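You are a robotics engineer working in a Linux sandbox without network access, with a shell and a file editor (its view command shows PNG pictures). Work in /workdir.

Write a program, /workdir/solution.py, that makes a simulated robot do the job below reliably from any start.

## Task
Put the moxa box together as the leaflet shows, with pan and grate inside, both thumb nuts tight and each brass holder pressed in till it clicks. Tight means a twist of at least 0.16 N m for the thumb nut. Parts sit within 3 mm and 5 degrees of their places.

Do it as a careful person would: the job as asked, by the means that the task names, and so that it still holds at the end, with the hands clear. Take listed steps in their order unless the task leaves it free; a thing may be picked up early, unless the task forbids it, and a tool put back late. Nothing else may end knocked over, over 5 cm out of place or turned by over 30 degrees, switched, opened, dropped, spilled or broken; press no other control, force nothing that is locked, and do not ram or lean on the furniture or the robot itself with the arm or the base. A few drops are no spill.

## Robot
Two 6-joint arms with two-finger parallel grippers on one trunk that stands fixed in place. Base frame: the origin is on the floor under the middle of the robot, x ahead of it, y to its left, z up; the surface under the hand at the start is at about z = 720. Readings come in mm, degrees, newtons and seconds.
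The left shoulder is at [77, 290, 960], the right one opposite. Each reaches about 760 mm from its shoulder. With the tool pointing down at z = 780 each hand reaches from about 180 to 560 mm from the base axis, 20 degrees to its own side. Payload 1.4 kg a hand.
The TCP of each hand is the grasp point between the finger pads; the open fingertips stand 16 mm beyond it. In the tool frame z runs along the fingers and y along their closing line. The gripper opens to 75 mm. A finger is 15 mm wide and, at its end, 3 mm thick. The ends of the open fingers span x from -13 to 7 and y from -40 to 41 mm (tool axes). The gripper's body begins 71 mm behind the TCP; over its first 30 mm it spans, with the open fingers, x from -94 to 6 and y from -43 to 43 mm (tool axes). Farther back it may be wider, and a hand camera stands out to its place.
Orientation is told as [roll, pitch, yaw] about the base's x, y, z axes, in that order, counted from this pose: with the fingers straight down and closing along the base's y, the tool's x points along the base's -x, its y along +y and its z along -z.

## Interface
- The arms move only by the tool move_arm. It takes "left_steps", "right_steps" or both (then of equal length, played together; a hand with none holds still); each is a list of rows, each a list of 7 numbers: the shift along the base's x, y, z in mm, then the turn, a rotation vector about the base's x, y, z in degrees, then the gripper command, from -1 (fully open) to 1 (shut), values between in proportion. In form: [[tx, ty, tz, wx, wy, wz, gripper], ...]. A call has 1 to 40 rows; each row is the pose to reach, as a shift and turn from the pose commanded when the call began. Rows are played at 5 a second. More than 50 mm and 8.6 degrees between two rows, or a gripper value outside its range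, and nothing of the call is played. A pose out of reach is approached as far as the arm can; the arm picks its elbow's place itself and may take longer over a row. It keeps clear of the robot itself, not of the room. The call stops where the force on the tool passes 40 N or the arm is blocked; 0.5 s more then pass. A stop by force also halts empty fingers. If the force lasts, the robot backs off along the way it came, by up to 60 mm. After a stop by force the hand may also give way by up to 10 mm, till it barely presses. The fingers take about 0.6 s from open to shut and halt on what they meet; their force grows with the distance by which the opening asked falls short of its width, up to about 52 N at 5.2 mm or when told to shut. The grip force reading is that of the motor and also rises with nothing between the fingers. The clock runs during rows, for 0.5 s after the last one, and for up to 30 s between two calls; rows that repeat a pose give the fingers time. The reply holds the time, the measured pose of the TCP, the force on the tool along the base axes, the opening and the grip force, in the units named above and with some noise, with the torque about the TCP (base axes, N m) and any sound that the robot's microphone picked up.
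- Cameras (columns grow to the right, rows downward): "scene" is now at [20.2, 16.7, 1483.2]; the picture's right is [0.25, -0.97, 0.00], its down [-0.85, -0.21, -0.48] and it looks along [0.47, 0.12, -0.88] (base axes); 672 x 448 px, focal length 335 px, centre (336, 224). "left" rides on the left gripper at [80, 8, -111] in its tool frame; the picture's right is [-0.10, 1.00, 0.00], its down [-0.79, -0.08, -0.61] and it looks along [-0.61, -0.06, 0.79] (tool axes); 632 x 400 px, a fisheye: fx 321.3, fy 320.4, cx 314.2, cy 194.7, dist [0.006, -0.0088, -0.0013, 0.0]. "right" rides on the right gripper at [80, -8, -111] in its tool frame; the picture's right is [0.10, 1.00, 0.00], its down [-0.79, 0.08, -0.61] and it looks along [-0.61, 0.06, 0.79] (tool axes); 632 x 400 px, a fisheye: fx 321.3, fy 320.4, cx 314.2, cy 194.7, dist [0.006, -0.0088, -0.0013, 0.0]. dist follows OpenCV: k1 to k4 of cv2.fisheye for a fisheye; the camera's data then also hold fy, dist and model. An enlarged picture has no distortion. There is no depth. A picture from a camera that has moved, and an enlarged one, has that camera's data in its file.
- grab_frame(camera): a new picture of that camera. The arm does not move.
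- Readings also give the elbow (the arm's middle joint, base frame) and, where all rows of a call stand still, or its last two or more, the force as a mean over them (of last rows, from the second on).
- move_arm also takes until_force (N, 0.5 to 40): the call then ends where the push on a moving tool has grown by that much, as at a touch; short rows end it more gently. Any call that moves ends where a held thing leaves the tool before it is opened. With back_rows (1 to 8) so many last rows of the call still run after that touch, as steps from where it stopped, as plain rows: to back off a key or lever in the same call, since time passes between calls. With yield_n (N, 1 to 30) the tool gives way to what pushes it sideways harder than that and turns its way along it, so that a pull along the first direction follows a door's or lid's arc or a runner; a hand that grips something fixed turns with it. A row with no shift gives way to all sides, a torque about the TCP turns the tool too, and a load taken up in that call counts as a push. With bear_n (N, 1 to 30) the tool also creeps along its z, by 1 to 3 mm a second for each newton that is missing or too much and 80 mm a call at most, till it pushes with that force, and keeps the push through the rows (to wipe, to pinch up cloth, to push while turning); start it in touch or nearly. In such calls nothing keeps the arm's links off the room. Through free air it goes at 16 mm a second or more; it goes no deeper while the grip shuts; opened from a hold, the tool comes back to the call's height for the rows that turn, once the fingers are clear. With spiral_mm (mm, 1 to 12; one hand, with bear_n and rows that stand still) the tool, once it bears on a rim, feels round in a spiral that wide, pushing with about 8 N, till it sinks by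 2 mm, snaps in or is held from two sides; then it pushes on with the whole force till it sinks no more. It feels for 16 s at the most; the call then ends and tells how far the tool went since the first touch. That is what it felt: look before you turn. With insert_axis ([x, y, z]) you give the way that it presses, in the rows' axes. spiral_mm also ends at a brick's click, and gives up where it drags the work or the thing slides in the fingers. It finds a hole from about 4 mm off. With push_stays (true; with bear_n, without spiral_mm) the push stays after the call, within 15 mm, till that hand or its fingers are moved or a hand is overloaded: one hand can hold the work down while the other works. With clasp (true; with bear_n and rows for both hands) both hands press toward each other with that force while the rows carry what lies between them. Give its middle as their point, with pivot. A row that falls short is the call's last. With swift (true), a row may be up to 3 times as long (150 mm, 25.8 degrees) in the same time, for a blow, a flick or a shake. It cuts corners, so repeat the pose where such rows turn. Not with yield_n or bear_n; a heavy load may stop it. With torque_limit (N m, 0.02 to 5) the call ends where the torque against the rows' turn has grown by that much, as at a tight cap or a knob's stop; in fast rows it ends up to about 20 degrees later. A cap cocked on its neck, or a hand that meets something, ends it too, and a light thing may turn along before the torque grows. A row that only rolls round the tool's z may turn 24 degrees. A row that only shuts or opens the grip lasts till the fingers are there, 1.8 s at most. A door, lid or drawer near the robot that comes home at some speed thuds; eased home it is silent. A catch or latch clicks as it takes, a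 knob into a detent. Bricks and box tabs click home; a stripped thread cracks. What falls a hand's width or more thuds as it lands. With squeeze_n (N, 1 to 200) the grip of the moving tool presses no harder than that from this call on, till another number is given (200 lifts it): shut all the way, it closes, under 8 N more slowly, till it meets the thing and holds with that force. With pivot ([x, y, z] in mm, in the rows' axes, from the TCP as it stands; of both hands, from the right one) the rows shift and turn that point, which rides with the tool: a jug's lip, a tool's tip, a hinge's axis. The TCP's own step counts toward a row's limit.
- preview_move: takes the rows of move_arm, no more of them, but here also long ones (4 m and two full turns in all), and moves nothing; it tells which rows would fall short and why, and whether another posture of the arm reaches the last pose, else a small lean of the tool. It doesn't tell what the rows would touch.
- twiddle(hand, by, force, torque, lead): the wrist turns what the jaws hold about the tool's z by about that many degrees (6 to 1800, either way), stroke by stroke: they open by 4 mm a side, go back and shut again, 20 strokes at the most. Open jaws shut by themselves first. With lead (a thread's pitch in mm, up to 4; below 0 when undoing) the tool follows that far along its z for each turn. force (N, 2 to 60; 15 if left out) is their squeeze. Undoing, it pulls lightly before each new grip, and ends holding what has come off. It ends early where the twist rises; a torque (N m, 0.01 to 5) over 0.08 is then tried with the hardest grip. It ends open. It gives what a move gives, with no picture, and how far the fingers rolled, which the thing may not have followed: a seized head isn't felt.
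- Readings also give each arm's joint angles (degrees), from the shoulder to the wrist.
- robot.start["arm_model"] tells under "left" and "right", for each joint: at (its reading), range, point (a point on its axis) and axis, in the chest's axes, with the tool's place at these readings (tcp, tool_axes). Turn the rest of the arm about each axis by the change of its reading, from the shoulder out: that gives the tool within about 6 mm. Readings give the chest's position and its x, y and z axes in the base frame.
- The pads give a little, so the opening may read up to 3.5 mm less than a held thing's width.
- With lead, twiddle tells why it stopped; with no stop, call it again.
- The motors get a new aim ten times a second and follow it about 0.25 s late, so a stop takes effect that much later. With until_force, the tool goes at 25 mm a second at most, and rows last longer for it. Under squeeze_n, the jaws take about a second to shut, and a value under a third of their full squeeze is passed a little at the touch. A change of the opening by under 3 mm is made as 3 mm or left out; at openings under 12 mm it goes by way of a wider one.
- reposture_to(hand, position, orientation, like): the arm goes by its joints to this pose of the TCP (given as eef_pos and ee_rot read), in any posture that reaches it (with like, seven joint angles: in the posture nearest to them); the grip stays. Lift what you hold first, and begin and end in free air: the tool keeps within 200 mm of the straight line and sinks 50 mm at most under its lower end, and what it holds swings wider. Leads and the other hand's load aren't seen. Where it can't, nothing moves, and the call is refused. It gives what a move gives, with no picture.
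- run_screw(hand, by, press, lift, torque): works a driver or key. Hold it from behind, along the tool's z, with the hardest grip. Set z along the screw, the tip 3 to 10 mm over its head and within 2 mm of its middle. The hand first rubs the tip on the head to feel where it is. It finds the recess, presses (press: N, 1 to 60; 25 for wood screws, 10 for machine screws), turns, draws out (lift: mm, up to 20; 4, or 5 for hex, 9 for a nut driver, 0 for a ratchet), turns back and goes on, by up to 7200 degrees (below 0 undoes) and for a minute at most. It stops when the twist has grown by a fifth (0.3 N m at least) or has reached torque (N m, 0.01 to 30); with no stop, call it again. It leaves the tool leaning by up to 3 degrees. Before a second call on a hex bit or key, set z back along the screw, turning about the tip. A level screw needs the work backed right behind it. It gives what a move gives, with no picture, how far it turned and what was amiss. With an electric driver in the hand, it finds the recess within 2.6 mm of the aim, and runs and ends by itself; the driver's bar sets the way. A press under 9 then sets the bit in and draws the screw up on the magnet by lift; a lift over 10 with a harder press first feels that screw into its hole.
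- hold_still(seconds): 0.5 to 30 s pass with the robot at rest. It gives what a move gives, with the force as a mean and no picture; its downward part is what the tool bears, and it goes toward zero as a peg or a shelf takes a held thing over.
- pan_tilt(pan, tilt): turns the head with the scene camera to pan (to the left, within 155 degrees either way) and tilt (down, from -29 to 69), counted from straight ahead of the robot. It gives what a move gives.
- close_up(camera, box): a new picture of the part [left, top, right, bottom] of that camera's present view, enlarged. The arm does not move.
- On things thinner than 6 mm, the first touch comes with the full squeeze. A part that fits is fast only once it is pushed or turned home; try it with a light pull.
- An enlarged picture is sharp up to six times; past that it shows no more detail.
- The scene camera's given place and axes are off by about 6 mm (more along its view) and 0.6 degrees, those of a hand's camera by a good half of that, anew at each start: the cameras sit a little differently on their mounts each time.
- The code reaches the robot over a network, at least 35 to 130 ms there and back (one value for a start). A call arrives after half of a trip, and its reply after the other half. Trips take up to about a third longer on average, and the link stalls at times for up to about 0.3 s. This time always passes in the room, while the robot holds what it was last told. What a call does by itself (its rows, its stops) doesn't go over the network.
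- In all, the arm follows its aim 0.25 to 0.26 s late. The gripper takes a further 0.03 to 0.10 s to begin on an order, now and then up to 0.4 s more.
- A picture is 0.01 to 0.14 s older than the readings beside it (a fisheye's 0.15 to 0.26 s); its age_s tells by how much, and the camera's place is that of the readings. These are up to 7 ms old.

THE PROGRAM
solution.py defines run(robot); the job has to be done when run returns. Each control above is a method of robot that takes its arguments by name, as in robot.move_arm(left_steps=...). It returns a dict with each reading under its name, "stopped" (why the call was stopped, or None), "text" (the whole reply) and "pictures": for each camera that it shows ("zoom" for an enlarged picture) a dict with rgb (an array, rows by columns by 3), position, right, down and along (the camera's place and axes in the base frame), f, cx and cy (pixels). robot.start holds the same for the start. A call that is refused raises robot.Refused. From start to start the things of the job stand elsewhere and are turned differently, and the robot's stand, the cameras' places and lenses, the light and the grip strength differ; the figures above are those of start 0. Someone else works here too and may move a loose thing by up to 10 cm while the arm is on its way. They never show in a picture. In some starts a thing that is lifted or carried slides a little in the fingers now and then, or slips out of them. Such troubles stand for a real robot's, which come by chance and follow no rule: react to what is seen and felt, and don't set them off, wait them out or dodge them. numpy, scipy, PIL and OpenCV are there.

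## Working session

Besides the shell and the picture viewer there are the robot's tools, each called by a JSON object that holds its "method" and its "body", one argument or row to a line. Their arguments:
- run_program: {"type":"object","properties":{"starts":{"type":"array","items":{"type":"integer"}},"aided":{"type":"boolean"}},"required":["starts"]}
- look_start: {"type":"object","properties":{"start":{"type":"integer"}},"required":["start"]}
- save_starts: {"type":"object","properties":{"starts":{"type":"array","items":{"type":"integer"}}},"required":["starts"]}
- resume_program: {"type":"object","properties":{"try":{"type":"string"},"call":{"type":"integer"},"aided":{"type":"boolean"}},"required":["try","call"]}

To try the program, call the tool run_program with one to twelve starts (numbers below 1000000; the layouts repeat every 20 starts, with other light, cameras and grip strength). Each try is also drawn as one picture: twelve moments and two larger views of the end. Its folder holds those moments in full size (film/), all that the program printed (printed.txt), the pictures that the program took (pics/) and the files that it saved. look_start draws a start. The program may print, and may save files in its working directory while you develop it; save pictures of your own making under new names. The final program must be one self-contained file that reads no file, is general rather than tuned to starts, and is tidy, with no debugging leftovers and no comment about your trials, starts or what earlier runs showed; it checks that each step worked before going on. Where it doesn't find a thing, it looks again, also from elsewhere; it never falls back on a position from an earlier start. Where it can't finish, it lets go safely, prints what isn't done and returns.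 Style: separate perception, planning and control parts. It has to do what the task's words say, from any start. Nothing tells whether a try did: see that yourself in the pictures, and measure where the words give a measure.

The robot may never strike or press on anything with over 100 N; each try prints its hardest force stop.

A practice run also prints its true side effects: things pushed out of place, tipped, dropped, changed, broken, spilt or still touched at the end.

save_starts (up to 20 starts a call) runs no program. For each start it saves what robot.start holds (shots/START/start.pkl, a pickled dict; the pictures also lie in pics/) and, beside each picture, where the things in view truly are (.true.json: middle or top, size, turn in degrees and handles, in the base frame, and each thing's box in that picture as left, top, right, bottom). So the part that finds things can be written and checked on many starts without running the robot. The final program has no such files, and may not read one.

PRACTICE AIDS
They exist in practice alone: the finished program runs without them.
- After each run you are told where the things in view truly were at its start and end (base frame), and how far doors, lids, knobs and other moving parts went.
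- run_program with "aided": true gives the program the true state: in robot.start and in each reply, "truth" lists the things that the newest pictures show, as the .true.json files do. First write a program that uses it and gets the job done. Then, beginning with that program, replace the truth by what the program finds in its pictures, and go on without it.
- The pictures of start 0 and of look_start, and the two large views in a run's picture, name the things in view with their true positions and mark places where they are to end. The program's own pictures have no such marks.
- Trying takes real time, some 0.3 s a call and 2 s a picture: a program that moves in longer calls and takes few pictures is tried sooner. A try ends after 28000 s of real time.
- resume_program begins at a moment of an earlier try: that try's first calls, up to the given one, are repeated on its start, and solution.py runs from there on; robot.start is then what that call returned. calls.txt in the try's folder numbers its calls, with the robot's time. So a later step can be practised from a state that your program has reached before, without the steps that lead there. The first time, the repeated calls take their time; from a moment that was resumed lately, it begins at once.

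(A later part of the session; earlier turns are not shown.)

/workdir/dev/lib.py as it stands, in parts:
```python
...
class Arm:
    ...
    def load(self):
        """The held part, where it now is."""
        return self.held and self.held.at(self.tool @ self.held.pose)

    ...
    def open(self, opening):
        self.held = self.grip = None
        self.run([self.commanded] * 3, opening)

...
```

```bash
cd /workdir && awk '$1>=436 && $1<=456 && !/^#/ || /^#/ && f {print} {f=(!/^#/ && $1>=436 && $1<=456) || (/^#/ && f)}' runs/025_start2/calls.log | cut -c1-420; cat src/25_robot.py
```

```text
436 t932.0 left 34 {} [294.9, -228.5, 812.7] [-1.0, -31.1, -57.9] F [0.0, -0.3, 0.6] M [0.04, 0.03, 0.01] w 42.8 0.1 
437 grab_frame {'camera': 'left'}
# pose True rest [-0.6 -0.1 -0.2] [-0.04  0.04 -0.14]
438 close_up {'camera': 'left', 'box': [209, 0, 420, 210]}
# find brass holder OK m0.83 n146 moved [-0.   0.   0.1] [-0.  0. -0.] err[-0.4 -0.6  0.8] tilt 0.2/0 yaw -90.2/-21.0
439 t936.1 left 13 {} [294.9, -227.8, 780.4] [-1.4, -30.1, -57.4] F [-0.6, 1.4, 0.4] M [0.03, -0.03, 0.0] w 42.8 0.0 
440 t939.4 left 13 {} [297.0, -228.1, 779.4] [-1.9, -30.5, -57.0] F [0.9, -4.0, -0.8] M [0.01, -0.01, 0.02] w 42.8 0.0 
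# settle [-0.4 -0.2  1. ] [ 0.3 -0.1 -0.1] lag [ 0.2  0.3  0.1 -0.4 -0.2 -0.1]
441 t941.0 left 5 {} [296.9, -227.4, 765.1] [-1.8, -30.2, -57.0] F [0.0, 1.2, 0.1] M [0.03, 0.0, 0.0] w 42.8 0.0 
442 t942.4 left 3 {'squeeze_n': 200} [296.9, -228.3, 764.8] [-1.7, -30.3, -57.2] F [-0.6, 0.6, 0.2] M [0.02, 0.01, 0.04] w 29.6 51.3 
443 t945.0 left 10 {} [296.6, -224.6, 801.4] [-1.6, -29.4, -57.2] F [0.6, -0.3, -0.1] M [-0.02, -0.02, 0.0] w 29.6 50.6 
444 t946.6 left 24 {} [298.9, -228.8, 843.0] [-1.6, -29.4, -57.1] F [-0.9, 1.9, -0.7] M [0.01, 0.0, -0.03] w 29.6 51.2  left hand out of reach, approached as far as the arm can: row 2 (row 2: the arm would meet the other arm; short by 20.0 mm and 0.0 degrees)
445 t948.2 left 5 {} [298.9, -228.9, 843.3] [-1.6, -29.4, -57.1] F [0.1, 0.6, -0.2] M [-0.01, -0.01, 0.0] w 29.6 50.8 
446 t949.6 left 10 {} [299.1, -228.3, 843.3] [-1.6, -29.3, -57.1] F [0.1, -0.8, -0.6] M [0.01, -0.04, 0.02] w 29.6 51.1  left hand out of reach, approached as far as the arm can: row 4 (row 4: the arm would meet the other arm; short by 4.0 mm and 0.0 degrees)
# MISHAP the left arm was stopped: out of reach
447 t951.0 left 3 {} [299.5, -229.2, 845.8] [-1.6, -29.5, -57.1] F [0.1, -1.3, 0.1] M [0.02, -0.01, 0.03] w 37.6 0.0 
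448 t952.3 left 11 {} [299.5, -229.2, 845.8] [-1.6, -29.5, -57.1] F [0.3, -1.5, 0.8] M [0.02, -0.02, 0.0] w 37.6 0.0  left hand out of reach, approached as far as the arm can: row 3 (row 3: the arm would meet the other arm; short by 5.0 mm and 0.0 degrees)
# MISHAP the left arm was stopped: out of reach
449 t953.5 left 3 {} [299.5, -229.2, 845.8] [-1.6, -29.5, -57.1] F [0.2, -0.4, -0.1] M [0.0, -0.01, 0.05] w 37.6 0.1 
450 t954.8 left 10 {} [299.5, -229.2, 845.8] [-1.6, -29.5, -57.1] F [0.7, -1.2, -0.9] M [0.02, 0.0, -0.02] w 37.6 0.2  left hand out of reach, approached as far as the arm can: row 3 (row 3: the arm would meet the other arm; short by 7.0 mm and 0.0 degrees)
# MISHAP the left arm was stopped: out of reach
451 t956.0 left 3 {} [299.5, -229.2, 845.8] [-1.6, -29.5, -57.1] F [0.5, -0.9, 0.0] M [-0.01, 0.02, -0.03] w 37.6 0.0 
452 t957.4 left 10 {} [299.5, -229.2, 845.8] [-1.6, -29.5, -57.1] F [-0.2, -1.2, 0.6] M [0.03, 0.0, -0.01] w 37.6 0.1  left hand out of reach, approached as far as the arm can: row 3 (row 3: the arm would meet the other arm; short by 7.0 mm and 0.0 degrees)
# MISHAP the left arm was stopped: out of reach
453 t964.1 left 30 {} [230.7, 529.3, 1033.5] [1.4, -9.1, 22.8] F [0.5, -0.9, 0.4] M [0.02, 0.04, 0.0] w 37.6 0.1 
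454 reposture_to {'hand': 'left', 'position': [227.4209476094392, 527.2251942271032, 1032.1188535740691], 'orientation': [1.3067187055968714, -8.689377135724254, 22.672379969275248], 'like': [-51.0, 4.7, 0.0, 86.6, 80.1, 87.0, -27.9]}
455 grab_frame {'camera': 'scene'}
456 close_up {'camera': 'scene', 'box': [139, 142, 363, 291]}


# ======================================================================================
# The robot's own shape
# ======================================================================================

DOWN = np.diag([-1.0, 1.0, -1.0])       # the tool's axes when it points straight down
OPEN = 75.0

# A finger's outline as its camera sees it: x, distance from the pad, z (tool axes).
FINGER_OUTLINE = np.array([(7, 20, -43), (7, 7.8, -14), (7, 3, 13), (6.2, 2.4, 16), (5.2, 0.3, 16), (-4.4, 0, 14),
                           (-10.4, 0, 8), (-16.6, 0, 1), (-24.6, 0.5, -8), (-40.7, 1.6, -26)])
# A finger's sections: z, the x of its back, its thickness.
FINGER_SECTIONS = [(16, -4, 3), (12, -7, 3.5), (8, -11, 4), (3, -15, 5), (-3, -20, 6), (-10, -27, 7), (-18, -34, 10),
                   (-27, -43, 14), (-37, -58, 18), (-48, -88, 23), (-60, -88, 24), (-71, -88, 24)]


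def aimed(azimuth, lean):
    """The tool's axes when it leans from straight down toward an azimuth, with its camera trailing."""
    return rot_z(azimuth) @ rot_y(-lean) @ DOWN


def finger(points, width, side):
    return (np.asarray(points, float) + [0, width / 2, 0]) * [1, side, 1]


@functools.cache
def hand_balls(width):
    """Balls that cover the hand, with a margin that grows toward the wrist: centres (tool axes) and radii."""
    rings = []
    for z, back, thickness in FINGER_SECTIONS:
        xy = Rect(7 - back, thickness, (7 + back) / 2, thickness / 2).rim(3.0 + 0.15 * (16 - z))[0]
        xy = np.vstack([xy, [(x, y) for x in (7, back) for y in (0, thickness)]])
        rings += [(finger(raised(xy, z), width, side), np.full(len(xy), 0.06 * (16 - z))) for side in (-1, 1)]
    body = [(x, y, -86, 19) for x in range(-80, -7, 18) for y in (-32, -11, 11, 32)]
    camera = [(80, 0, -111, 24), *[(x, 0, -111, 9) for x in range(10, 70, 10)]]
    wrist = [(-44, 0, z, 46) for z in (-120, -145, -170)]
    rest = np.array(body + camera + wrist, float)
    return stacked([*rings, (rest[:, :3], rest[:, 3])])


class Linkage:
    """An arm as it is drawn. Its joints: swing, shoulder, elbow, wrist pitch, wrist yaw, roll."""
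    LOW, HIGH = rad([[-148, -88, 2, -72, -88, -118], [148, 118, 165, 88, 88, 118]])
    STIFFNESS = np.array([80, 80, 80, 10, 10, 10]) * 1e3        # N mm to the radian
    OFFSET, UPPER, FORE, WRIST, HAND = 20.0, 264.0, np.array([245.0, 0, 60]), 74.0, np.array([44, 0, 166.3])
    LOWER, KINK = norm(FORE), np.arctan2(FORE[2], FORE[0])
    FLANGE = rot_y(np.pi / 2)
    DECK = Prism(Rect(344, 900), 0, 851, BLACK)

    def __init__(self, side):
        self.outward = 1 if side == "left" else -1
        self.base = np.array([60.0, 300 * self.outward, 960])
        self.foot = Prism(Disc(125, *self.base[:2]), 0, 1020, BLACK)

    def frames(self, q):
        """A point on each joint's axis, the axes, and the tool's pose."""
        swing = rot_z(q[0])
        shoulder = self.base + swing[:, 0] * self.OFFSET
        elbow = shoulder + swing @ rot_y(q[1])[:, 2] * self.UPPER
        wrist = elbow + swing @ rot_y(q[1] + q[2] - np.pi / 2) @ self.FORE
        pitch = swing @ rot_y(q[1] + q[2] + q[3] - np.pi / 2)
        knuckle = wrist + pitch[:, 0] * self.WRIST
        R = pitch @ rot_z(q[4]) @ rot_x(q[5]) @ self.FLANGE
        return (np.array([self.base, shoulder, elbow, wrist, knuckle, knuckle]),
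                np.array([UP, swing[:, 1], swing[:, 1], swing[:, 1], pitch[:, 2], R[:, 2]]),
                pose(R, knuckle + R @ self.HAND))

    def tool(self, q):
        return self.frames(q)[2]

    def jacobian(self, q, point):
        """The step about a point on the tool that each joint makes."""
        points, axes, _ = self.frames(q)
        return np.r_[np.cross(axes, point - points).T, axes.T]

    def loads(self, q):
        """Roughly, the torque of the arm's own weight on the shoulder, elbow and wrist joints, in N m."""
        points, axes, T = self.frames(q)
        ends = np.vstack([points[1:], T[:3, 3]])
        middles, weights = (ends[1:] + ends[:-1]) / 2, np.array([13, 10, 4, 4, 8]) * 1e-3
        moments = np.array([weights[j:] @ (middles[j:] - points[j + 1]) for j in range(4)])
        return moments[:, 0] * axes[1:5, 1] - moments[:, 1] * axes[1:5, 0]

    def solve(self, T):
        """The joints for a tool pose, or None where it is out of reach."""
        R = T[:3, :3]
        p = T[:3, 3] - R @ self.HAND - self.base
        swing = heading(p)
        z = R[:, 2] @ rot_z(swing)
        pitch, yaw = np.arctan2(-z[2], z[0]), np.arcsin(np.clip(z[1], -1, 1))
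        rolled = (rot_z(swing) @ rot_y(pitch) @ rot_z(yaw)).T @ R @ self.FLANGE.T
        out, up = np.hypot(p[0], p[1]) - self.OFFSET - self.WRIST * np.cos(pitch), p[2] + self.WRIST * np.sin(pitch)
        cosine = (out ** 2 + up ** 2 - self.UPPER ** 2 - self.LOWER ** 2) / (2 * self.UPPER * self.LOWER)
        if abs(cosine) > 1:
            return None
        bend = np.arccos(cosine)
        shoulder = np.arctan2(out, up) - np.arctan2(self.LOWER * np.sin(bend), self.UPPER + self.LOWER * cosine)
        elbow = bend + self.KINK
        return np.array([swing, shoulder, elbow, wrap(pitch - shoulder - elbow + np.pi / 2), yaw,
                         np.arctan2(rolled[2, 1], rolled[1, 1])])

    def room(self, q):
        """How far the hand is from what the robot keeps it out of: its deck, and the foot of the arm."""
        centres, radii = hand_balls(OPEN)
        points = apply(self.tool(q), centres[-34:])
        return (np.minimum(self.DECK.distance(points), self.foot.distance(points)) - radii[-34:]).min()

    def slack(self, q):
        """How far the joints are from the nearest stop, or the elbow from being nearly straight."""
        if q is None:
            return -np.pi
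        return min((q - self.LOW).min(), (self.HIGH - q).min(), q[2] - self.KINK - rad(14))
```

```bash
cd /workdir && grep -h "lid" runs/025_start*/printed.txt runs/023_start*/printed.txt | grep -E "seated|held" | cut -c1-170; python3 -c "
import json;d=json.load(open('shots/0/pics/000_scene.true.json'));print(json.dumps(d)[:1500])"; ls runs/025_start0 runs/025_start0/film; ls runs/025_start0/pics | tail -5; sed -n '/^\[449/,/^\[494/p' runs/025_start1/printed.txt | cut -c1-170
```

```text
[115 t144] held lid OK m0.86 n367 moved [-1.  -0.1  0.1] [ 0.  -0.2  0.3] err[-0.  -0.   0.3] tilt 0.6/0 yaw -90.1/-90.0
[115 t144] held lid OK m0.86 n367 moved [ 0. -0.  0.] [ 0. -0.  0.] err[-0.  -0.   0.3] tilt 0.7/0 yaw -90.1/-90.0
[123 t158] seated lid OK m0.91 n269 moved [-0.6 -0.   0.2] [-0.1  0.1 -0.1] err[ 0.4 -0.   0.2] tilt 0.1/0 yaw -90.1/-90.0
[113 t144] held lid OK m0.84 n385 moved [-0.8 -0.   1. ] [ 0.   0.2 -0.2] err[-0.5  0.4  0.3] tilt 0.4/0 yaw -90.6/-90.0
[113 t144] held lid OK m0.84 n385 moved [-0. -0.  0.] [ 0. -0.  0.] err[-0.5  0.4  0.3] tilt 0.4/0 yaw -90.6/-90.0
[122 t161] seated lid OK m0.88 n266 moved [-0.3  0.   0.2] [-0.1  0.1 -0.1] err[0.7 0.  0.2] tilt 0.1/0 yaw -90.1/-90.0
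[139 t163] held lid OK m0.88 n387 moved [-0.3 -0.1  0.6] [-0.1 -0.1  0.1] err[0.4 0.5 0.1] tilt 0.4/0 yaw -90.2/-90.0
[139 t163] held lid OK m0.88 n387 moved [-0. -0.  0.] [ 0. -0.  0.] err[0.4 0.5 0.1] tilt 0.4/0 yaw -90.2/-90.0
[149 t183] seated lid OK m0.91 n272 moved [-0.1  0.4  0. ] [-0.  0.  0.] err[ 0.9 -0.6  0. ] tilt 0.0/0 yaw -90.0/-90.0
[114 t140] held lid OK m0.86 n351 moved [-0.9 -0.1  0.4] [-0.1 -0.1  0.1] err[-0.1  0.5  0.1] tilt 0.6/0 yaw -90.2/-90.0
[114 t140] held lid OK m0.86 n351 moved [-0. -0. -0.] [0. 0. 0.] err[-0.1  0.5  0.1] tilt 0.6/0 yaw -90.2/-90.0
[124 t160] seated lid OK m0.91 n272 moved [ 0.2 -0.   0. ] [-0.1 -0.2  0.1] err[ 0.2 -0.   0. ] tilt 0.2/0 yaw -89.9/-90.0
[110 t138] held lid OK m0.84 n384 moved [-0.5 -0.1  0.3] [-0.1 -0.2  0. ] err[-0.3  0.8  0.6] tilt 0.7/1 yaw -90.7/-91.0
[110 t138] held lid OK m0.84 n384 moved [-0. -0.  0.] [-0. -0.  0.] err[-0.3  0.8  0.6] tilt 0.7/1 yaw -90.7/-91.0
[120 t158] seated lid OK m0.88 n266 moved [ 0.  -0.2  0. ] [-0.  -0.2  0.1] err[-1.  -0.2  0. ] tilt 0.2/0 yaw -89.9/-90.0
[103 t138] held lid OK m0.84 n373 moved [-0.2 -0.1  0.7] [-0.1 -0.3  0.1] err[-0.2  0.2  0.2] tilt 0.6/0 yaw -90.5/-90.0
[103 t138] held lid OK m0.84 n373 moved [ 0. -0.  0.] [0. 0. 0.] err[-0.2  0.2  0.2] tilt 0.6/0 yaw -90.5/-90.0
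[112 t154] seated lid OK m0.89 n273 moved [ 0.5  0.1 -0.1] [ 0.  -0.3  0.1] err[-0.5 -0.9 -0.1] tilt 0.3/0 yaw -89.9/-90.0
[150 t188] held lid OK m0.86 n338 moved [-0.9  0.2  0. ] [-0.1  0.1  0.2] err[-0.8  0.5  0.9] tilt 0.3/0 yaw -90.6/-91.0
[150 t188] held lid OK m0.86 n338 moved [-0.  0.  0.] [-0.  0.  0.] err[-0.8  0.5  0.9] tilt 0.3/0 yaw -90.6/-91.0
[160 t208] seated lid OK m0.91 n265 moved [ 0.2 -0.1  0.1] [-0.1 -0.2  0.1] err[-0.8  0.9  0.1] tilt 0.2/0 yaw -89.9/-90.0
{"time_s": 0.0, "things": [{"name": "ash pan", "centre": [388.0, 340.0, 743.0], "size": [118.0, 90.0, 18.0], "yaw": -90.0, "tilt": 0, "foot_top_z": [734.0, 752.0], "box": [224, 196, 279, 235]}, {"name": "ember grate", "centre": [393.0, 500.0, 743.0], "size": [134.0, 106.0, 18.0], "yaw": -90.0, "tilt": 0, "foot_top_z": [734.0, 752.0], "box": [173, 179, 227, 223]}, {"name": "moxa box lid", "centre": [543.0, 400.0, 752.0], "size": [180.0, 128.0, 36.0], "yaw": -90.0, "tilt": 0, "foot_top_z": [734.0, 770.0], "box": [213, 142, 289, 189]}, {"name": "moxa stick", "centre": [478.0, -55.0, 779.0], "size": [18.0, 18.0, 90.0], "yaw": -90.0, "tilt": 0, "foot_top_z": [734.0, 824.0], "box": [405, 196, 419, 218]}, {"name": "moxa stick", "centre": [478.0, -118.0, 779.0], "size": [18.0, 18.0, 90.0], "yaw": -90.0, "tilt": 0, "foot_top_z": [734.0, 824.0], "box": [430, 202, 446, 223]}, {"name": "moxa stick", "centre": [478.0, -181.0, 779.0], "size": [18.0, 18.0, 90.0], "yaw": -90.0, "tilt": 0, "foot_top_z": [734.0, 824.0], "box": [460, 207, 473, 229]}, {"name": "moxa stick", "centre": [478.0, -244.0, 779.0], "size": [18.0, 18.0, 90.0], "yaw": -90.0, "tilt": 0, "foot_top_z": [734.0, 824.0], "box": [481, 214, 500, 234]}, {"name": "thumb nut", "centre": [419.0, 130.0, 743.0], "size": [25.0, 25.0, 18.0], "yaw": -149.0, "tilt":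 0, "foot_top_z": [734.0, 752.0], "box": [328, 215, 338, 226]}, {"name": "thumb nut", "centre": [319.0, 183.0, 732.0], "size": [25.0, 25.0, 18.0], "yaw": 91.0, "tilt": 87, "foot
runs/025_start0:
calls.log
calls.txt
ck_124_2.pkl
ck_223_3.pkl
ck_336_4.pkl
ck_365_5.pkl
ck_396_6.pkl
ck_44_b.pkl
ck_454_7.pkl
ck_538_8.pkl
ck_569_9.pkl
ck_600_10.pkl
ck_627_11.pkl
ck_671_12.pkl
ck_73_0.pkl
ck_99_1.pkl
film
film.png
fits
ov
pics
printed.txt
solution.py

runs/025_start0/film:
00_0s.png
01_36s.png
02_100s.png
03_158s.png
04_311s.png
05_470s.png
06_643s.png
07_759s.png
08_908s.png
09_1052s.png
10_1320s.png
11_1330s.png
723_zoom.png
725_scene.json
725_scene.png
726_zoom.json
726_zoom.png
[449 t931] survey 6 []
[449 t931] PLAN r holder [388.  30.] t82 g0.5 pick az150 ln-27 c0.4+0.2 -> seat az45 ln55 c0.0+1.0 bend45
[451 t939] pose True rest [-1.3 -0.1  1. ] [0.22 0.38 0.25]
[452 t939] find brass holder OK m0.91 n132 moved [-0.  0. -0.] [ 0.  0. -0.] err[ 0.1 -0.9 -0.2] tilt 80.4/81 yaw 56.8/-100.0
[454 t947] settle [ 0.2 -0.  -1. ] [-0. -0.  0.] lag [ 0.1  0.2 -0.  -0.  -0.1 -0.2]
[459 t960] pose True rest [-2.   0.4  0.5] [0.05 0.04 0.28]
[459 t960] held brass holder OK m0.81 n41 moved [0.3 0.1 0. ] [-1.6  1.2  0.2] err[ 1.7 -0.8  0.1] tilt 1.4/1 yaw -45.6/-158.0
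[460 t960] held brass holder OK m0.84 n99 moved [-0.7 -0.6  0.4] [ 1.  -0.9 -0. ] err[ 0.9 -1.4  0.5] tilt 0.8/1 yaw -45.6/-158.0
[463 t970] settle [-0.6 -0.1 -2.2] [-0.1 -0.2  0.1] lag [ 0.2  0.4  0.5 -0.2 -0.3 -0.2]
[465 t974] lower short 14.4 [-0.8 -3.8]
[466 t976] missed [0.4 3.6] next [0. 0.]
[468 t982] settle [-1.2 -0.2 -0.3] [-0.2  0.1  0. ] lag [ 0.2  0.3  0.2 -0.  -0.3 -0.2]
[469 t984] lower short 16.2 [-1.3 -1.7]
[470 t986] missed [0.7 0.5] next [-0.5 -0.5]
[472 t992] settle [-0.6  0.6  0.1] [-0.1  0.1 -0. ] lag [ 0.2  0.4  0.2 -0.1 -0.2 -0.2]
[473 t994] lower short 17.0 [-3.1 -1.3]
[474 t996] missed [ 1.9 -0.5] next [-0.5 -0.5]
[476 t1002] settle [-0.5  0.7 -0.3] [-0.1 -0.1 -0. ] lag [ 0.2  0.3  0.5 -0.3 -0.2 -0.2]
[477 t1004] lower short 16.5 [-2.5 -2.5]
[479 t1006] pose True rest [-1.3 -1.   0.4] [0.07 0.11 0.14]
[479 t1006] held brass holder OK m0.86 n38 moved [ 0.5  0.4 -0.1] [-0.3  0.5 -0.3] err[ 0.5 -1.1  0.3] tilt 0.7/0 yaw -46.1/-158.0
[480 t1006] held brass holder OK m0.86 n99 moved [-0.6 -0.4  0.2] [ 0.1 -0.3 -0.1] err[-0.  -1.5  0.5] tilt 0.3/0 yaw -46.1/-158.0
[480 t1006] missed [0.5 0.7] next [-1.  -0.5]
[482 t1013] settle [-0.8 -0.1 -1.8] [-0.4  0.2  0.1] lag [ 0.2  0.3  0.1 -0.1 -0.3 -0.1]
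[483 t1015] lower short 15.8 [-1.7 -1.5]
[484 t1017] missed [-1.4 -0.9] next [ 0. -1.]
[486 t1023] settle [-0.2  1.2 -0.2] [ 0.  -0.1 -0. ] lag [ 0.2  0.3  0.7 -0.3 -0.3 -0.2]
[487 t1025] lower short 15.2 [-1.9 -2.3]
[488 t1027] missed [-0.  -0.4] next [-1.5  1. ]
[490 t1033] settle [-1.4  0.2 -2.1] [-0.   0.3 -0. ] lag [ 0.2  0.4  0.3 -0.1 -0.2 -0. ]
[493 t1038] lower short -0.4 [-2.  -2.1]
[494 t1043] press True 27.7
```

```bash
cd /workdir && sed -n '/^\[634/,/^\[671/p' runs/025_start0/printed.txt | cut -c1-170; awk '$1>=641 && $1<=668 && !/^#/' runs/025_start0/calls.log | cut -c1-200; cat src/35_calibration.py
```

```text
[634 t1252] survey 1 []
[634 t1252] PLAN r  stick [ 481. -249.] t0 g0.2 pick az4 ln45 c0.0+0.3 -> seat az45 ln45 c0.0+0.5 bend47
[636 t1257] pose True rest [ 0.5  0.1 -0.2] [-0.06 -0.06 -0.27]
[637 t1257] find moxa stick OK m0.91 n163 moved [-0.6  0.5  0.3] [-0.1  0.5 -0. ] err[-1.   0.4  0.7] tilt 0.3/0 yaw -90.0/-90.0
[638 t1261] settle [-0.1 -0.2  0.4] [-0.1 -0.4 -0.1] lag [ 0.1  0.3  0.1 -0.2 -0.2 -0.1]
[643 t1273] pose True rest [ 0.3 -0.7  0.5] [-0.06 -0.1  -0.01]
[643 t1273] held moxa stick OK m0.83 n86 moved [0.6 0.2 1.4] [ 1.4 -1.7 -0.1] err[ 0.3 -1.9  0.6] tilt 2.1/1 yaw -49.5/-53.0
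[644 t1273] held moxa stick OK m0.87 n149 moved [-0.   0.2  0. ] [-0. -0.  0.] err[ 0.3 -1.7  0.6] tilt 2.1/1 yaw -49.5/-53.0
[646 t1280] settle [-0.3  0.5  0.5] [ 0.1 -0.1 -0.3] lag [ 0.1  0.3 -0.  -0.1 -0.  -0.2]
[647 t1282] lower short 27.0 [-4.  -2.7]
[648 t1283] missed [4.2 3. ] next [0. 0.]
[649 t1287] settle [0.2 0.6 1.3] [-0.  -0.2  0.3] lag [ 0.1  0.3  0.1 -0.2 -0.2 -0.1]
[650 t1288] lower short 26.5 [-2.9 -2.8]
[651 t1290] missed [2.9 2.7] next [0. 0.]
[653 t1297] settle [ 1.  -0.2  2.8] [ 0.1 -0.2  0. ] lag [ 0.   0.1  0.1 -0.2 -0.  -0.1]
[654 t1298] lower short 26.8 [-3.1 -3.3]
[655 t1300] missed [2.  2.1] next [0. 0.]
[656 t1303] settle [0.5 0.1 0.3] [-0.2 -0.2  0.2] lag [ 0.1  0.3  0.1 -0.2 -0.2 -0.1]
[657 t1305] lower short 26.9 [-2.6 -2.9]
[659 t1307] pose True rest [ 1.  -1.7  0.4] [-0.03 -0.13 -0.13]
[659 t1307] held moxa stick OK m0.83 n83 moved [-4.8 -4.3  2.7] [-10.2  10.6  -1.9] err[ 0.3 -0.7 -0.7] tilt 13.7/14 yaw -51.6/-61.0
[660 t1307] held moxa stick OK m0.86 n147 moved [-0.3 -0.1  0.2] [-0.1  0.1  0. ] err[-0.  -0.8 -0.5] tilt 13.8/14 yaw -51.6/-61.0
[660 t1307] missed [0.6 1.1] next [ 0.  -0.5]
[662 t1314] settle [-0.7 -0.1 -0.6] [-0.2  0.4  0.3] lag [ 0.1  0.3  0.1 -0.4 -0.3 -0.1]
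[665 t1320] lower short 1.0 [-1.8 -2.3]
[669 t1325] pose True rest [ 0.5 -0.8  0. ] [-0.05 -0.08 -0.04]
[670 t1325] seated moxa stick OK m0.89 n173 moved [-1.6 -1.1 -0.7] [-0.2  0.2  0. ] err[-0.3 -3.1  0.3] tilt 0.3/0 yaw -90.1/-61.0
[671 t1330] FILLED moxa stick
641 t1268.3 right 10 {} [465.9, -243.9, 853.1] [-4.0, -44.0, 7.5] F [0.1, 1.1, -0.6] M [0.0, -0.01, 0.0] w 17.4 10.3 
642 t1273.0 right 18 {} [531.1, 106.3, 916.4] [-3.4, -44.8, 47.7] F [-0.2, 0.9, -0.3] M [-0.02, 0.02, -0.02] w 17.3 9.6 
643 grab_frame {'camera': 'right'}
644 close_up {'camera': 'right', 'box': [171, 0, 467, 296]}
645 t1276.6 right 13 {} [529.0, 107.2, 900.7] [-2.9, -42.7, 47.2] F [1.4, 1.0, 0.1] M [-0.02, -0.01, 0.0] w 17.3 9.5 
646 t1279.9 right 14 {} [529.6, 106.7, 901.6] [-2.8, -42.5, 47.6] F [-1.1, -0.1, -0.1] M [0.0, 0.01, 0.01] w 17.3 9.5 
647 t1281.7 right 6 {} [533.1, 109.8, 898.2] [-3.0, -43.9, 47.7] F [0.9, 0.9, 0.9] M [0.01, 0.0, -0.01] w 17.2 9.0 
648 t1283.4 right 6 {} [532.1, 109.3, 905.2] [-2.9, -43.6, 47.7] F [0.6, 0.2, -0.6] M [0.01, -0.02, 0.05] w 17.2 8.8 
649 t1286.6 right 13 {} [528.3, 105.6, 900.8] [-2.6, -42.6, 46.9] F [0.4, 0.7, 0.4] M [-0.02, -0.01, 0.01] w 17.2 8.8 
650 t1288.3 right 6 {} [531.3, 109.2, 897.6] [-3.1, -44.4, 47.5] F [-1.4, -0.4, 2.5] M [-0.04, 0.03, 0.01] w 17.2 8.1 
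651 t1290.1 right 6 {} [530.2, 108.7, 903.3] [-3.2, -43.9, 47.6] F [-0.1, 0.0, 0.0] M [-0.02, 0.04, 0.0] w 17.2 8.8 
652 t1293.3 right 13 {} [527.0, 105.4, 900.1] [-3.1, -42.4, 47.5] F [1.4, 1.8, 0.0] M [-0.02, 0.05, 0.01] w 17.2 9.0 
653 t1296.6 right 14 {} [526.8, 105.8, 899.3] [-2.7, -42.5, 47.2] F [0.6, -0.2, -0.2] M [-0.01, 0.02, 0.01] w 17.2 8.8 
654 t1298.3 right 6 {} [530.7, 108.8, 897.9] [-3.0, -44.1, 47.4] F [0.6, 2.4, 3.4] M [-0.07, 0.1, -0.04] w 17.2 9.0 
655 t1300.1 right 6 {} [530.2, 108.3, 905.7] [-3.1, -43.8, 47.4] F [3.8, 3.3, -0.1] M [0.0, 0.02, 0.02] w 17.2 9.1 
656 t1303.3 right 13 {} [526.5, 104.3, 901.7] [-2.4, -42.7, 46.8] F [0.3, -0.4, -0.3] M [-0.03, 0.02, 0.02] w 17.2 9.0 
657 t1305.0 right 6 {} [529.4, 107.7, 898.0] [-2.9, -44.1, 47.4] F [0.7, 0.9, 3.0] M [-0.04, 0.06, 0.0] w 17.2 9.0 
658 t1307.2 right 8 {} [528.6, 107.6, 916.5] [-3.0, -43.7, 47.5] F [-3.1, -2.9, -1.1] M [0.07, 0.0, 0.04] w 17.2 8.5 
659 grab_frame {'camera': 'right'}
660 close_up {'camera': 'right', 'box': [172, 0, 466, 293]}
661 t1311.3 right 16 {} [525.2, 104.6, 897.6] [-4.2, -57.1, 48.4] F [-0.5, -0.3, -0.2] M [-0.03, 0.02, 0.0] w 17.2 9.0 
662 t1314.5 right 13 {} [526.2, 105.2, 899.9] [-4.9, -57.9, 48.6] F [-1.0, -1.5, -0.3] M [0.05, -0.01, 0.02] w 17.2 8.9 
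663 t1316.2 right 6 {} [527.6, 107.7, 892.2] [-5.1, -58.4, 48.9] F [-1.5, -0.3, 0.9] M [0.03, 0.02, 0.0] w 17.2 8.7 
664 t1318.0 right 6 {} [527.6, 108.0, 878.0] [-5.1, -58.4, 48.9] F [-1.2, -1.0, 0.6] M [0.03, -0.03, -0.03] w 17.2 8.8 
665 t1319.7 right 6 {} [527.9, 108.0, 869.4] [-5.2, -58.5, 49.0] F [0.5, -0.4, 0.1] M [0.01, -0.04, -0.03] w 17.2 8.6 
666 t1320.7 right 2 {} [528.4, 107.8, 869.4] [-5.2, -58.4, 48.9] F [-1.8, -1.8, 0.2] M [0.0, -0.01, -0.02] w 17.2 8.7 
667 t1322.0 right 3 {} [528.0, 108.2, 869.7] [-5.2, -58.5, 49.0] F [-0.3, 0.0, 0.8] M [0.01, -0.01, 0.01] w 26.1 0.2 
668 t1324.8 right 11 {} [527.6, 106.1, 919.9] [-5.0, -58.0, 48.8] F [0.8, 0.5, -0.4] M [-0.02, -0.02, -0.03] w 26.1 0.0 


# ======================================================================================
# Perception: where the hands and the cameras truly are
# ======================================================================================

class Calibration:
    """A Kalman filter for what lies between an arm's readings and the true poses of its tool and camera."""
    OFFSETS, SAG, BASE, MOUNT, REST = slice(0, 6), slice(6, 10), slice(10, 16), slice(16, 22), slice(22, 28)
    SPREADS = np.r_[rad([2.2] * 6 + [0.3] * 4), 8, 8, 6, rad([0.7, 0.7, 0.1]), 4, 3, 5, rad([0.3] * 3),
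                    0.6, 0.6, 0.6, rad([0.2] * 3)]

    def __init__(self, linkage, mount):
        self.linkage, self.drawn_mount = linkage, mount
        self.state, self.covariance = np.zeros(len(self.SPREADS)), np.diag(self.SPREADS ** 2)
        self.last, self.unbase = None, np.eye(4)

    def bend(self, q, x):
        return x[self.OFFSETS] + np.r_[0, x[self.SAG] * self.linkage.loads(q), 0]

    def tool(self, q, x=None):
        x = self.state if x is None else x
        T = moved(self.linkage.tool(q + self.bend(q, x)), x[self.BASE], self.linkage.base)
        return moved(T, x[self.REST], T[:3, 3])

    def mount(self, x=None):
        return moved(self.drawn_mount, (self.state if x is None else x)[self.MOUNT], self.drawn_mount[:3, 3])

    def joints(self, T):
        """The readings at which the tool truly has a pose, or None where it is out of reach."""
        x = self.state
        q = self.linkage.solve(self.unbase @ moved(T, -x[self.REST], T[:3, 3]))
        return None if q is None else q - self.bend(q - self.bend(q, x), x)

    def rough_joints(self, T):
        """The same to about a degree, but quicker."""
        q = self.linkage.solve(self.unbase @ T)
        return None if q is None else q - self.state[self.OFFSETS]

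    def arrive(self, q):
        """What the model leaves unexplained holds only near the posture where it was seen."""
        kept = 0.0 if self.last is None else 0.95 * np.exp(-norm(q - self.last) / 0.8)
        self.last = q
        self.state[self.REST] *= kept
        self.covariance[self.REST] *= kept
        self.covariance[:, self.REST] *= kept
        self.covariance[self.REST, self.REST] += np.diag((1 - kept ** 2) * self.SPREADS[self.REST] ** 2)

    def learn(self, views, camera_of, expected, about, slack=1.0):
        """Fits the views' pose to the expected edges; camera_of gives that pose for a state."""
        prior = camera_of(self.state)
        H = np.column_stack([step_between(prior, camera_of(self.state + nudge), about)
                             for nudge in np.diag(self.SPREADS / 100)]) / (self.SPREADS / 100)
        doubt = H @ self.covariance @ H.T + spreads(0.15, 0.04) * slack ** 2
        for view in views:
            view.pose = prior
        fit = fit_camera(views, expected, doubt, about)
        if fit.match < 0.5 or fit.count < 40:
            for view in views:
                view.pose = prior
            return False
        gain = self.covariance @ H.T @ inv(doubt)
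        self.state = self.state + gain @ step_between(prior, fit.pose, about)
        self.covariance = self.covariance - gain @ (doubt - inv(fit.information + inv(doubt))) @ gain.T
        self.unbase = inv(moved(np.eye(4), self.state[self.BASE], self.linkage.base))
        return True


class Camera:
    """Takes pictures, and gives each its true pose and the outline of what the robot covers."""

    def __init__(self, robot, name):
        self.robot, self.name = robot, name

    def frame(self):
        return self.placed(View(self.robot.grab_frame(camera=self.name)["pictures"][self.name]))

    def enlarge(self, whole, middle, size):
        size = np.minimum(size, whole.size)
        corner = np.clip(middle - size / 2, 0, whole.size - size)
        box = [int(v) for v in np.r_[corner, corner + size]]
        return self.placed(View(self.robot.close_up(camera=self.name, box=box)["pictures"]["zoom"]))

    def zoom(self, whole, points, most):
        """An enlarged picture, at most so many times, that holds these points."""
        pixels = whole.project(points)
        form = np.full(2, whole.size[0]) if whole.fisheye else whole.size
        share = max(1 / most, 1.25 * (np.ptp(pixels, axis=0) / form).max())
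        return self.enlarge(whole, (pixels.min(0) + pixels.max(0)) / 2, form * min(share, (whole.size / form).min()))


class HandCamera(Camera):
    def __init__(self, robot, arm):
        super().__init__(robot, arm.side)
        self.arm, self.model = arm, arm.model

    def placed(self, view):
        T, width = self.arm.tool, self.arm.width
        view.pose = T @ self.model.mount()
        view.hidden[:] = 0
        tip, root = FINGER_OUTLINE[1:], [*FINGER_OUTLINE[[0, 1, 8, 9]], (7, 25, -52), (7, 25, -71), (-88, 25, -48),
                                         (-60, 0, -48), (7, 0, -71)]
        for points, side in itertools.product((tip, root), (-1, 1)):
            view.hide(apply(T, np.vstack([finger(points + np.array(margin), width, side)
                                          for margin in ((0.3, 0.4, 0.4), (0, -0.4, 0))])))
        view.hide(apply(T, list(itertools.product((-94, 8), (-60, -20, 20, 60), (-57, -101)))))
        if view.fisheye:
            rows, columns = np.indices(view.hidden.shape)
            view.hidden[np.hypot(columns - view.centre[0], rows - view.centre[1]) > 1.04 * view.focal[0]] = 1
        return view

    def learn_mount(self, whole):
        """Finds how the camera sits on the hand, from the outlines of the empty fingers."""
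        outlines = [finger(FINGER_OUTLINE, self.arm.width, side)[::side] for side in (-1, 1)]
        view = self.zoom(whole, apply(self.arm.tool, np.vstack(outlines)), 3)
        view.hidden[:] = 0
        points, along = stacked(line(a, b, 1.2) for outline in outlines for a, b in zip(outline, outline[1:]))

        def expected(view):
            shown = view.shows(view.project(points))
            return points[shown], along[shown], np.tile([-50.0, 0, 0], (shown.sum(), 1))

        return self.model.learn([view], self.model.mount, expected, np.zeros(3))

    def learn_pose(self, views, scene, held=None):
        """Finds where the hand truly is, from the things in the views that stay put."""
        q = self.arm.joints
        self.model.arrive(q)
        landmarks = scene.fixtures + [part for part in scene.seated if part.shape is LID]
        others = scene.bodies(*landmarks) + ([held] if held else [])
        found = any(self.model.learn(views, lambda x: self.model.tool(q, x) @ self.model.mount(x),
                                     lambda view: expected_edges(view, landmarks, others, 9.0),
                                     self.arm.tool[:3, 3], slack) for slack in (1, 25))
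        for view in views:
            self.placed(view)
        return found


class HeadCamera(Camera):
    def __init__(self, robot, arms):
        super().__init__(robot, "scene")
        self.arms, self.error = arms, np.eye(4)

    def placed(self, view):
        view.pose = view.given @ self.error
        view.hidden[:] = 0
        ball = unit(np.array([p for p in itertools.product((-1, 0, 1), repeat=3) if any(p)], float))
        for arm in self.arms:
            joints = arm.linkage.frames(arm.joints)[0]
            for a, b in zip(joints[:4], joints[1:]):
                view.hide(np.vstack([a + 60 * ball, b + 60 * ball]))
            centres, radii = hand_balls(OPEN)
            view.hide(np.vstack(apply(arm.tool, centres[::2])[:, None] + (radii[::2, None, None] + 14) * ball))
        return view

    def tiles(self, whole, points):
        """Enlarged pictures that together hold these points."""
        pixels, size = whole.project(points).clip(0, whole.size), whole.size / 3
        low, high = pixels.min(0) + size / 2, pixels.max(0) - size / 2
        columns, rows = (np.linspace(a, b, 1 + int(np.ceil(max(b - a, 0) / (s - 4)))) for a, b, s in zip(low, high, size))
        return [self.enlarge(whole, np.array(middle), size) for middle in itertools.product(columns, rows)]

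    def learn_pose(self, scene):
        """Ties the camera to the scene's fixtures."""
        whole = self.frame()
        views = [whole, *self.tiles(whole, scene.fixtures[0].skin)]
        others = scene.bodies(*scene.fixtures)
        for chosen, doubt in (([whole], spreads(8, 1)), (views[1:], spreads(3, 0.5))):
            fit = fit_camera(chosen, lambda view: expected_edges(view, scene.fixtures, others, 9.0), doubt,
                             scene.box.middle)
            self.error = inv(whole.given) @ fit.pose
            for view in views:
                self.placed(view)
        return fit.match > 0.45
```

```bash
cd /workdir && cat src/30_fit.py && cat dev/util.py | head -40
```

```text
# ======================================================================================
# Perception: pictures, and fitting solids to their edges
# ======================================================================================

TONES = np.array([[0.2, 1.2, 0.0], [0.2, -1.2, 0.8], [0.2, 0.0, -0.8]], np.float32)   # brightness, two hues


class View:
    """A picture with its lens, and the pose (right, down, along) that its camera is taken to have."""

    def __init__(self, picture):
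        self.rgb = np.asarray(picture["rgb"], np.float32)
        self.size = np.array(self.rgb.shape[1::-1])
        self.focal = np.array([picture["f"], picture.get("fy", picture["f"])], float)
        self.centre = np.array([picture["cx"], picture["cy"]]) - 0.5
        self.fisheye = picture.get("model") == "fisheye"
        self.bend = np.r_[1.0, picture["dist"]][::-1] if self.fisheye else None
        axes = np.c_[picture["right"], picture["down"], picture["along"]]
        self.given = pose(Rotation.from_matrix(axes).as_matrix(), picture["position"])
        self.pose = self.given
        self.hidden = np.zeros(self.rgb.shape[:2], np.uint8)
        self.tones = cv2.GaussianBlur(self.rgb @ TONES, (0, 0), 0.7)

    @property
    def eye(self):
        return self.pose[:3, 3]

    def project(self, points):
        p = (np.asarray(points, float) - self.eye) @ self.pose[:3, :3]
        if not self.fisheye:
            return self.centre + self.focal * p[..., :2] / np.maximum(p[..., 2:], 1.0)
        off_axis = np.arctan2(norm(p[..., :2], axis=-1, keepdims=True), p[..., 2:]).clip(0, 1.5)
        return self.centre + self.focal * unit(p[..., :2]) * off_axis * np.polyval(self.bend, off_axis ** 2)

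    def across(self, points, along):
        """The direction in the picture that is square to each edge."""
        return unit(self.project(points + 0.1 * along) - self.project(points))[:, ::-1] * [1, -1]

    def rays(self, pixels):
        p = (np.asarray(pixels, float) - self.centre) / self.focal
        if not self.fisheye:
            return unit(np.concatenate([p, np.ones_like(p[..., :1])], -1)) @ self.pose[:3, :3].T
        bent = off_axis = norm(p, axis=-1, keepdims=True)
        for _ in range(3):
            off_axis = bent / np.polyval(self.bend, off_axis ** 2)
        return np.concatenate([unit(p) * np.sin(off_axis), np.cos(off_axis)], -1) @ self.pose[:3, :3].T

    def on_level(self, pixels, z):
        """Where the rays of these pixels meet a level plane."""
        rays = self.rays(pixels)
        return self.eye + rays * (z - self.eye[2]) / np.minimum(rays[..., 2:], -1e-3)

    def scale(self, point):
        """Pixels to a millimetre at a point."""
        return self.focal[0] / norm(point - self.eye)

    def shows(self, pixels, border=3):
        inside = np.all((pixels >= border) & (pixels < self.size - 1 - border), axis=-1)
        column, row = np.moveaxis(np.clip(np.rint(pixels), 0, self.size - 1).astype(int), -1, 0)
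        return inside & (self.hidden[row, column] == 0)

    def hide(self, points):
        """Marks the outline round these points as covered by the robot."""
        pixels = self.project(points).clip(-5000, 5000).astype(np.int32)
        cv2.fillConvexPoly(self.hidden, cv2.convexHull(pixels), 1)

    def sample(self, image, pixels):
        flat = pixels.astype(np.float32).reshape(len(pixels), -1, 2)
        values = cv2.remap(image, flat, None, cv2.INTER_LINEAR, borderMode=cv2.BORDER_REPLICATE)
        return values.reshape(*pixels.shape[:-1], *image.shape[2:])


def expected_edges(view, bodies, others, spacing=7.0):
    """The edges that some bodies should show in a view: points, directions, steps in tone, gloss, trust."""
    found = [(np.zeros((0, 3)), np.zeros((0, 3)))]
    for body in bodies:
        eye = apply(inv(body.pose), view.eye)
        step = min(spacing / view.scale(body.middle), body.shape.reach / 6)
        found += [(apply(body.pose, points), along @ body.pose[:3, :3].T) for solid in body.shape.solids
                  if solid.sharp for points, along in solid.edges(eye, step)]
    points, along = stacked(found)
    pixels, across = view.project(points), view.across(points, along)
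    keep = np.flatnonzero(view.shows(pixels + 2 * across) & view.shows(pixels - 2 * across))
    if not len(keep):
        return points[keep], along[keep], np.zeros((0, 3)), np.zeros(0), np.zeros(0)
    everything = [*bodies, *others]
    depth = cast(everything, view.eye, unit(points[keep] - view.eye), len(bodies))[0]
    keep = keep[depth > norm(points[keep] - view.eye, axis=1) - 0.7]
    beside = view.rays(np.vstack([pixels[keep] + s * across[keep] for s in (-1.3, 1.3)]))
    _, looks, index = cast(everything, view.eye, beside, len(bodies))
    looks, index = looks.reshape(2, -1, 4), index.reshape(2, -1)
    contrast, gloss = (looks[1] - looks[0])[:, :3] @ TONES, looks[..., 3].max(0)
    clear = (norm(contrast, axis=1) > 9) | ((gloss > 0) & (index[0] != index[1]))
    clear &= index.min(0) >= 0
    faint = (looks[..., 3].min(0) > 0) | (looks[..., :3].max((0, 2)) < 70) & bodies[0].shape.round
    trust = np.where(faint & (index[0] == index[1]), 0.2, 1.0)
    return points[keep[clear]], along[keep[clear]], contrast[clear], gloss[clear], trust[clear]


class Edges:
    """Expected edges, and the steps in a picture that lie within some pixels of each."""

    def __init__(self, view, search, points, along, contrast, gloss=0.0, trust=1.0):
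        self.view, self.points, self.trust = view, points, trust * np.ones(len(points))
        self.pixels, self.across = view.project(points), view.across(points, along)
        self.offsets = self.strengths = np.zeros((0, 1))
        if len(points):
            self.find(contrast, gloss, search)

    def __len__(self):
        return len(self.points)

    def find(self, contrast, gloss, search):
        """Notes, across each edge, the few steps in the picture that are most like the one expected."""
        s = np.arange(-search - 1.5, search + 1.6, 0.5)
        path = self.pixels[:, None] + s[:, None] * self.across[:, None]
        along = self.across[:, None, ::-1] * [-1, 1]
        tones = sum(self.view.sample(self.view.tones, path + t * along) for t in (-1.2, 0, 1.2)) / 3
        steps, s = tones[:, 4:] - tones[:, :-4], s[2:-2]
        size = norm(steps, axis=2)
        likeness = np.einsum("nsk,nk->ns", steps, unit(contrast)) / np.maximum(size, 1e-6)
        likeness = np.maximum(likeness, np.reshape(gloss, (-1, 1)))
        before, here, after = size[:, :-2], size[:, 1:-1], size[:, 2:]
        peak = (here >= before) & (here > after) & self.view.shows(path[:, 3:-3], 2)
        wanted = np.clip(np.minimum(0.3 * norm(contrast, axis=1, keepdims=True), 0.16 * tones[:, 3:-3, 0]), 6, 20)
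        strength = peak * np.clip((here - 2) / wanted, 0, 1) ** 2 * np.clip((likeness[:, 1:-1] - 0.2) / 0.5, 0, 1)
        place = s[1:-1] + 0.25 * (after - before) / np.maximum(2 * here - before - after, 1e-6)
        best = np.argsort(-strength * (1 + here / 100), axis=1)[:, :5]
        self.offsets = np.take_along_axis(place, best, 1).clip(-999, 999)
        self.strengths = np.take_along_axis(strength, best, 1)

    def slopes(self, about):
        """How each edge moves across itself, in pixels, with a step of its body about a point."""
        by_shift = np.stack([((self.view.project(self.points + 0.1 * e) - self.pixels) * self.across).sum(1) * 10
                             for e in np.eye(3)], 1)
        return np.c_[by_shift, np.cross(self.points - about, by_shift)]

    def pull(self, moves, blur):
        """For edges moved by so much: how far off the picture's steps lie, and how much each counts."""
        gaps = self.offsets - moves[:, None]
        weights = self.strengths * np.exp(-0.5 * (gaps / blur) ** 2)
        total = weights.sum(1)
        return (weights * gaps).sum(1) / np.maximum(total, 1e-9), self.trust * total / (total + 0.15)

    def match(self, moves, blur):
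        """For edges moved by so much: how well the picture bears each out, from 0 to 1."""
        gaps = (self.offsets.T.astype(np.float32) - moves.T[..., None, :].astype(np.float32)) / blur
        return (self.strengths.T * np.exp(-0.5 * gaps ** 2)).max(-2).T


def spreads(shift, turn):
    """The covariance of a step with these spreads, in mm and degrees, along the base's axes."""
    return np.diag(np.r_[np.ones(3) * shift, np.ones(3) * rad(turn)] ** 2)


def first_step(edge_sets, slopes, doubt, so_far, reach):
    """The best of a grid of steps along the two directions in which doubt moves the edges most."""
    root = np.linalg.cholesky(doubt)
    _, sizes, ways = np.linalg.svd(np.vstack(slopes) @ root, full_matrices=False)
    ways = (root @ ways[:2].T) / sizes[:2] * np.sqrt(sum(map(len, slopes)) / 2)
    ticks = np.linspace(-reach, reach, 2 * min(int(reach / 1.5), 10) + 1)
    steps = ways @ np.reshape(np.meshgrid(ticks, ticks), (2, -1))
    blur = max(1.3, reach / 10)
    score = sum(e.trust @ e.match(J @ steps, blur) for e, J in zip(edge_sets, slopes))
    whole = steps + so_far[:, None]
    score = score / sum(e.trust.sum() for e in edge_sets) - 0.008 * (whole * np.linalg.solve(doubt, whole)).sum(0)
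    return steps[:, score.argmax()]


def solve_step(edge_sets, about, doubt, so_far, reach):
    """The step that brings edges onto their pictures, and the information that the pictures hold on it."""
    edge_sets = [e for e in edge_sets if len(e)]
    slopes = [e.slopes(about) for e in edge_sets]
    step, prior = np.zeros(6), inv(doubt)
    if reach > 4 and sum(map(len, slopes)) > 6:
        step = first_step(edge_sets, slopes, doubt, so_far, reach)
    for width in np.geomspace(max(1.5, reach / 4), max(0.9, reach / 12), 10):
        information, gradient = np.zeros((6, 6)), np.zeros(6)
        for edges, J in zip(edge_sets, slopes):
            gaps, weights = edges.pull(J @ step, width)
            weights = weights / (0.35 * width) ** 2 / (1 + weights.sum() / 40)
            information += J.T @ (J * weights[:, None])
            gradient += J.T @ (weights * gaps)
        step += np.linalg.solve(information + prior, gradient - prior @ (step + so_far))
    return step, information


@dataclass
class Fit:
    pose: np.ndarray
    information: np.ndarray     # on a step about the point that the fit turned round
    match: float                # the share of the expected edges that the pictures show
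    count: float


def mean_match(edge_sets, step, about, blur):
    count = sum(e.trust.sum() for e in edge_sets)
    return sum(e.trust @ e.match(e.slopes(about) @ step, blur) for e in edge_sets if len(e)) / max(count, 1), count


def fit_body(views, body, others, doubt, search, rounds=3):
    """Fits a body's pose to views; doubt is the covariance of its pose, search how far to look in mm."""
    T, about = body.pose, body.middle
    scale = max(view.scale(about) for view in views)
    for reach in np.geomspace(max(search * scale, 3.0), 3.0, rounds):
        edge_sets = [Edges(view, reach, *expected_edges(view, [body.at(T)], others)) for view in views]
        step, information = solve_step(edge_sets, about, doubt, step_between(body.pose, T, about), reach)
        T = moved(T, step, about)
    return Fit(T, information, *mean_match(edge_sets, step, about, max(1.0, 0.4 * scale)))


def fit_camera(views, expected, doubt, about):
    """Fits the common pose of views to the edges that are expected in each; doubt is its covariance."""
    first = views[0].pose
    search = 3 * np.sqrt(np.trace(doubt[3:, 3:]) / 3 + np.trace(doubt[:3, :3]) / 3 / norm(about - first[:3, 3]) ** 2)
    search = min(search, 0.14) * max(view.focal[0] for view in views)
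    for reach in np.geomspace(max(search, 4.0), 3.0, 2 + int(search > 8) + int(search > 25)):
        edge_sets = [Edges(view, reach, *expected(view)) for view in views]
        step, information = solve_step(edge_sets, about, doubt, step_between(views[0].pose, first, about), reach)
        for view in views:
            view.pose = inv(moved(np.eye(4), step, about)) @ view.pose
    return Fit(views[0].pose, information, *mean_match(edge_sets, step, about, 1.0))
import sys,json,pickle,time; sys.path.insert(0,'/workdir/dev')
import lib
from lib import *
np.set_printoptions(precision=2,suppress=True,linewidth=170)
def draw(view,bodies,others=(),k=2,crop=None,name=None,spacing=5):
    e=Edges(view,3,*expected_edges(view,bodies,list(others),spacing))
    im=cv2.resize(view.rgb.clip(0,255).astype(np.uint8)[:,:,::-1],None,fx=k,fy=k,interpolation=cv2.INTER_CUBIC)
    cs,_=cv2.findContours(cv2.resize(view.hidden,None,fx=k,fy=k,interpolation=cv2.INTER_NEAREST),cv2.RETR_LIST,cv2.CHAIN_APPROX_NONE)
    cv2.drawContours(im,cs,-1,(255,0,255),1)
    for p,m in zip(e.pixels,e.match(np.zeros(len(e)),max(1,.4*view.scale(bodies[0].middle))) if len(e) else []):
        cv2.circle(im,tuple(np.rint(((p+.5)*k-.5)*16).astype(int)),16,(255,60,0) if m>0.4 else (0,0,255),-1,cv2.LINE_AA,4)
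    if crop is not None: im=im[int(crop[1]*k):int(crop[3]*k),int(crop[0]*k):int(crop[2]*k)]
    if name: cv2.imwrite(name,im)
    return im
def tile(ims,cols,name):
    h=max(i.shape[0] for i in ims);w=max(i.shape[1] for i in ims)
    M=np.zeros((h*((len(ims)+cols-1)//cols),w*cols,3),np.uint8)
    for k,i in enumerate(ims): M[k//cols*h:k//cols*h+i.shape[0],k%cols*w:k%cols*w+i.shape[1]]=i
    cv2.imwrite(name,M)
def loadpic(path):
    d=json.load(open(path.replace('.png','.json')));d['rgb']=cv2.imread(path)[:,:,::-1];return d
def fixtures(y0):
    return [Body(lib.BOARD,pose(at=(488,y0,720))),Body(lib.BOX,pose(at=(568,y0,734))),Body(lib.CLEATS,pose(at=(568,y0,734)))]+[Body(lib.STAND,pose(at=(478,y0-205-63*i,734))) for i in range(4)]
def homes(y0):
    return [Body(lib.LID,pose(at=(543,y0+250,734))),Body(lib.PAN,pose(at=(388,y0+190,734))),Body(lib.GRATE,pose(at=(393,y0+350,734)))]+[Body(lib.STICK,pose(at=(478,y0-205-63*i,734))) for i in range(4)]
def table(y0=0): return Body(lib.BOOTH,pose(at=(488,150,720)))
FING=np.array([(x,t,z) for x,ts,z in [(9,(-2,5),18),(-7,(-2,5),18),(9,(-2,24),-48),(9,(-2,25),-71),(-88,(-2,22),-46),(-88,(-2,22),-71)] for t in ts],float)
def hidehand(v,T,w):
    for s in (-1,1): v.hide(apply(T,(FING+[0,w/2,0])*[1,s,1]))
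    v.hide(apply(T,[(x,y,z) for x in (-94,8) for y in (-52,0,52) for z in (-56,-101)]))
    if v.fisheye:
        yy,xx=np.mgrid[:400,:632];v.hidden[np.hypot(xx-314,yy-195)>335]=1
```

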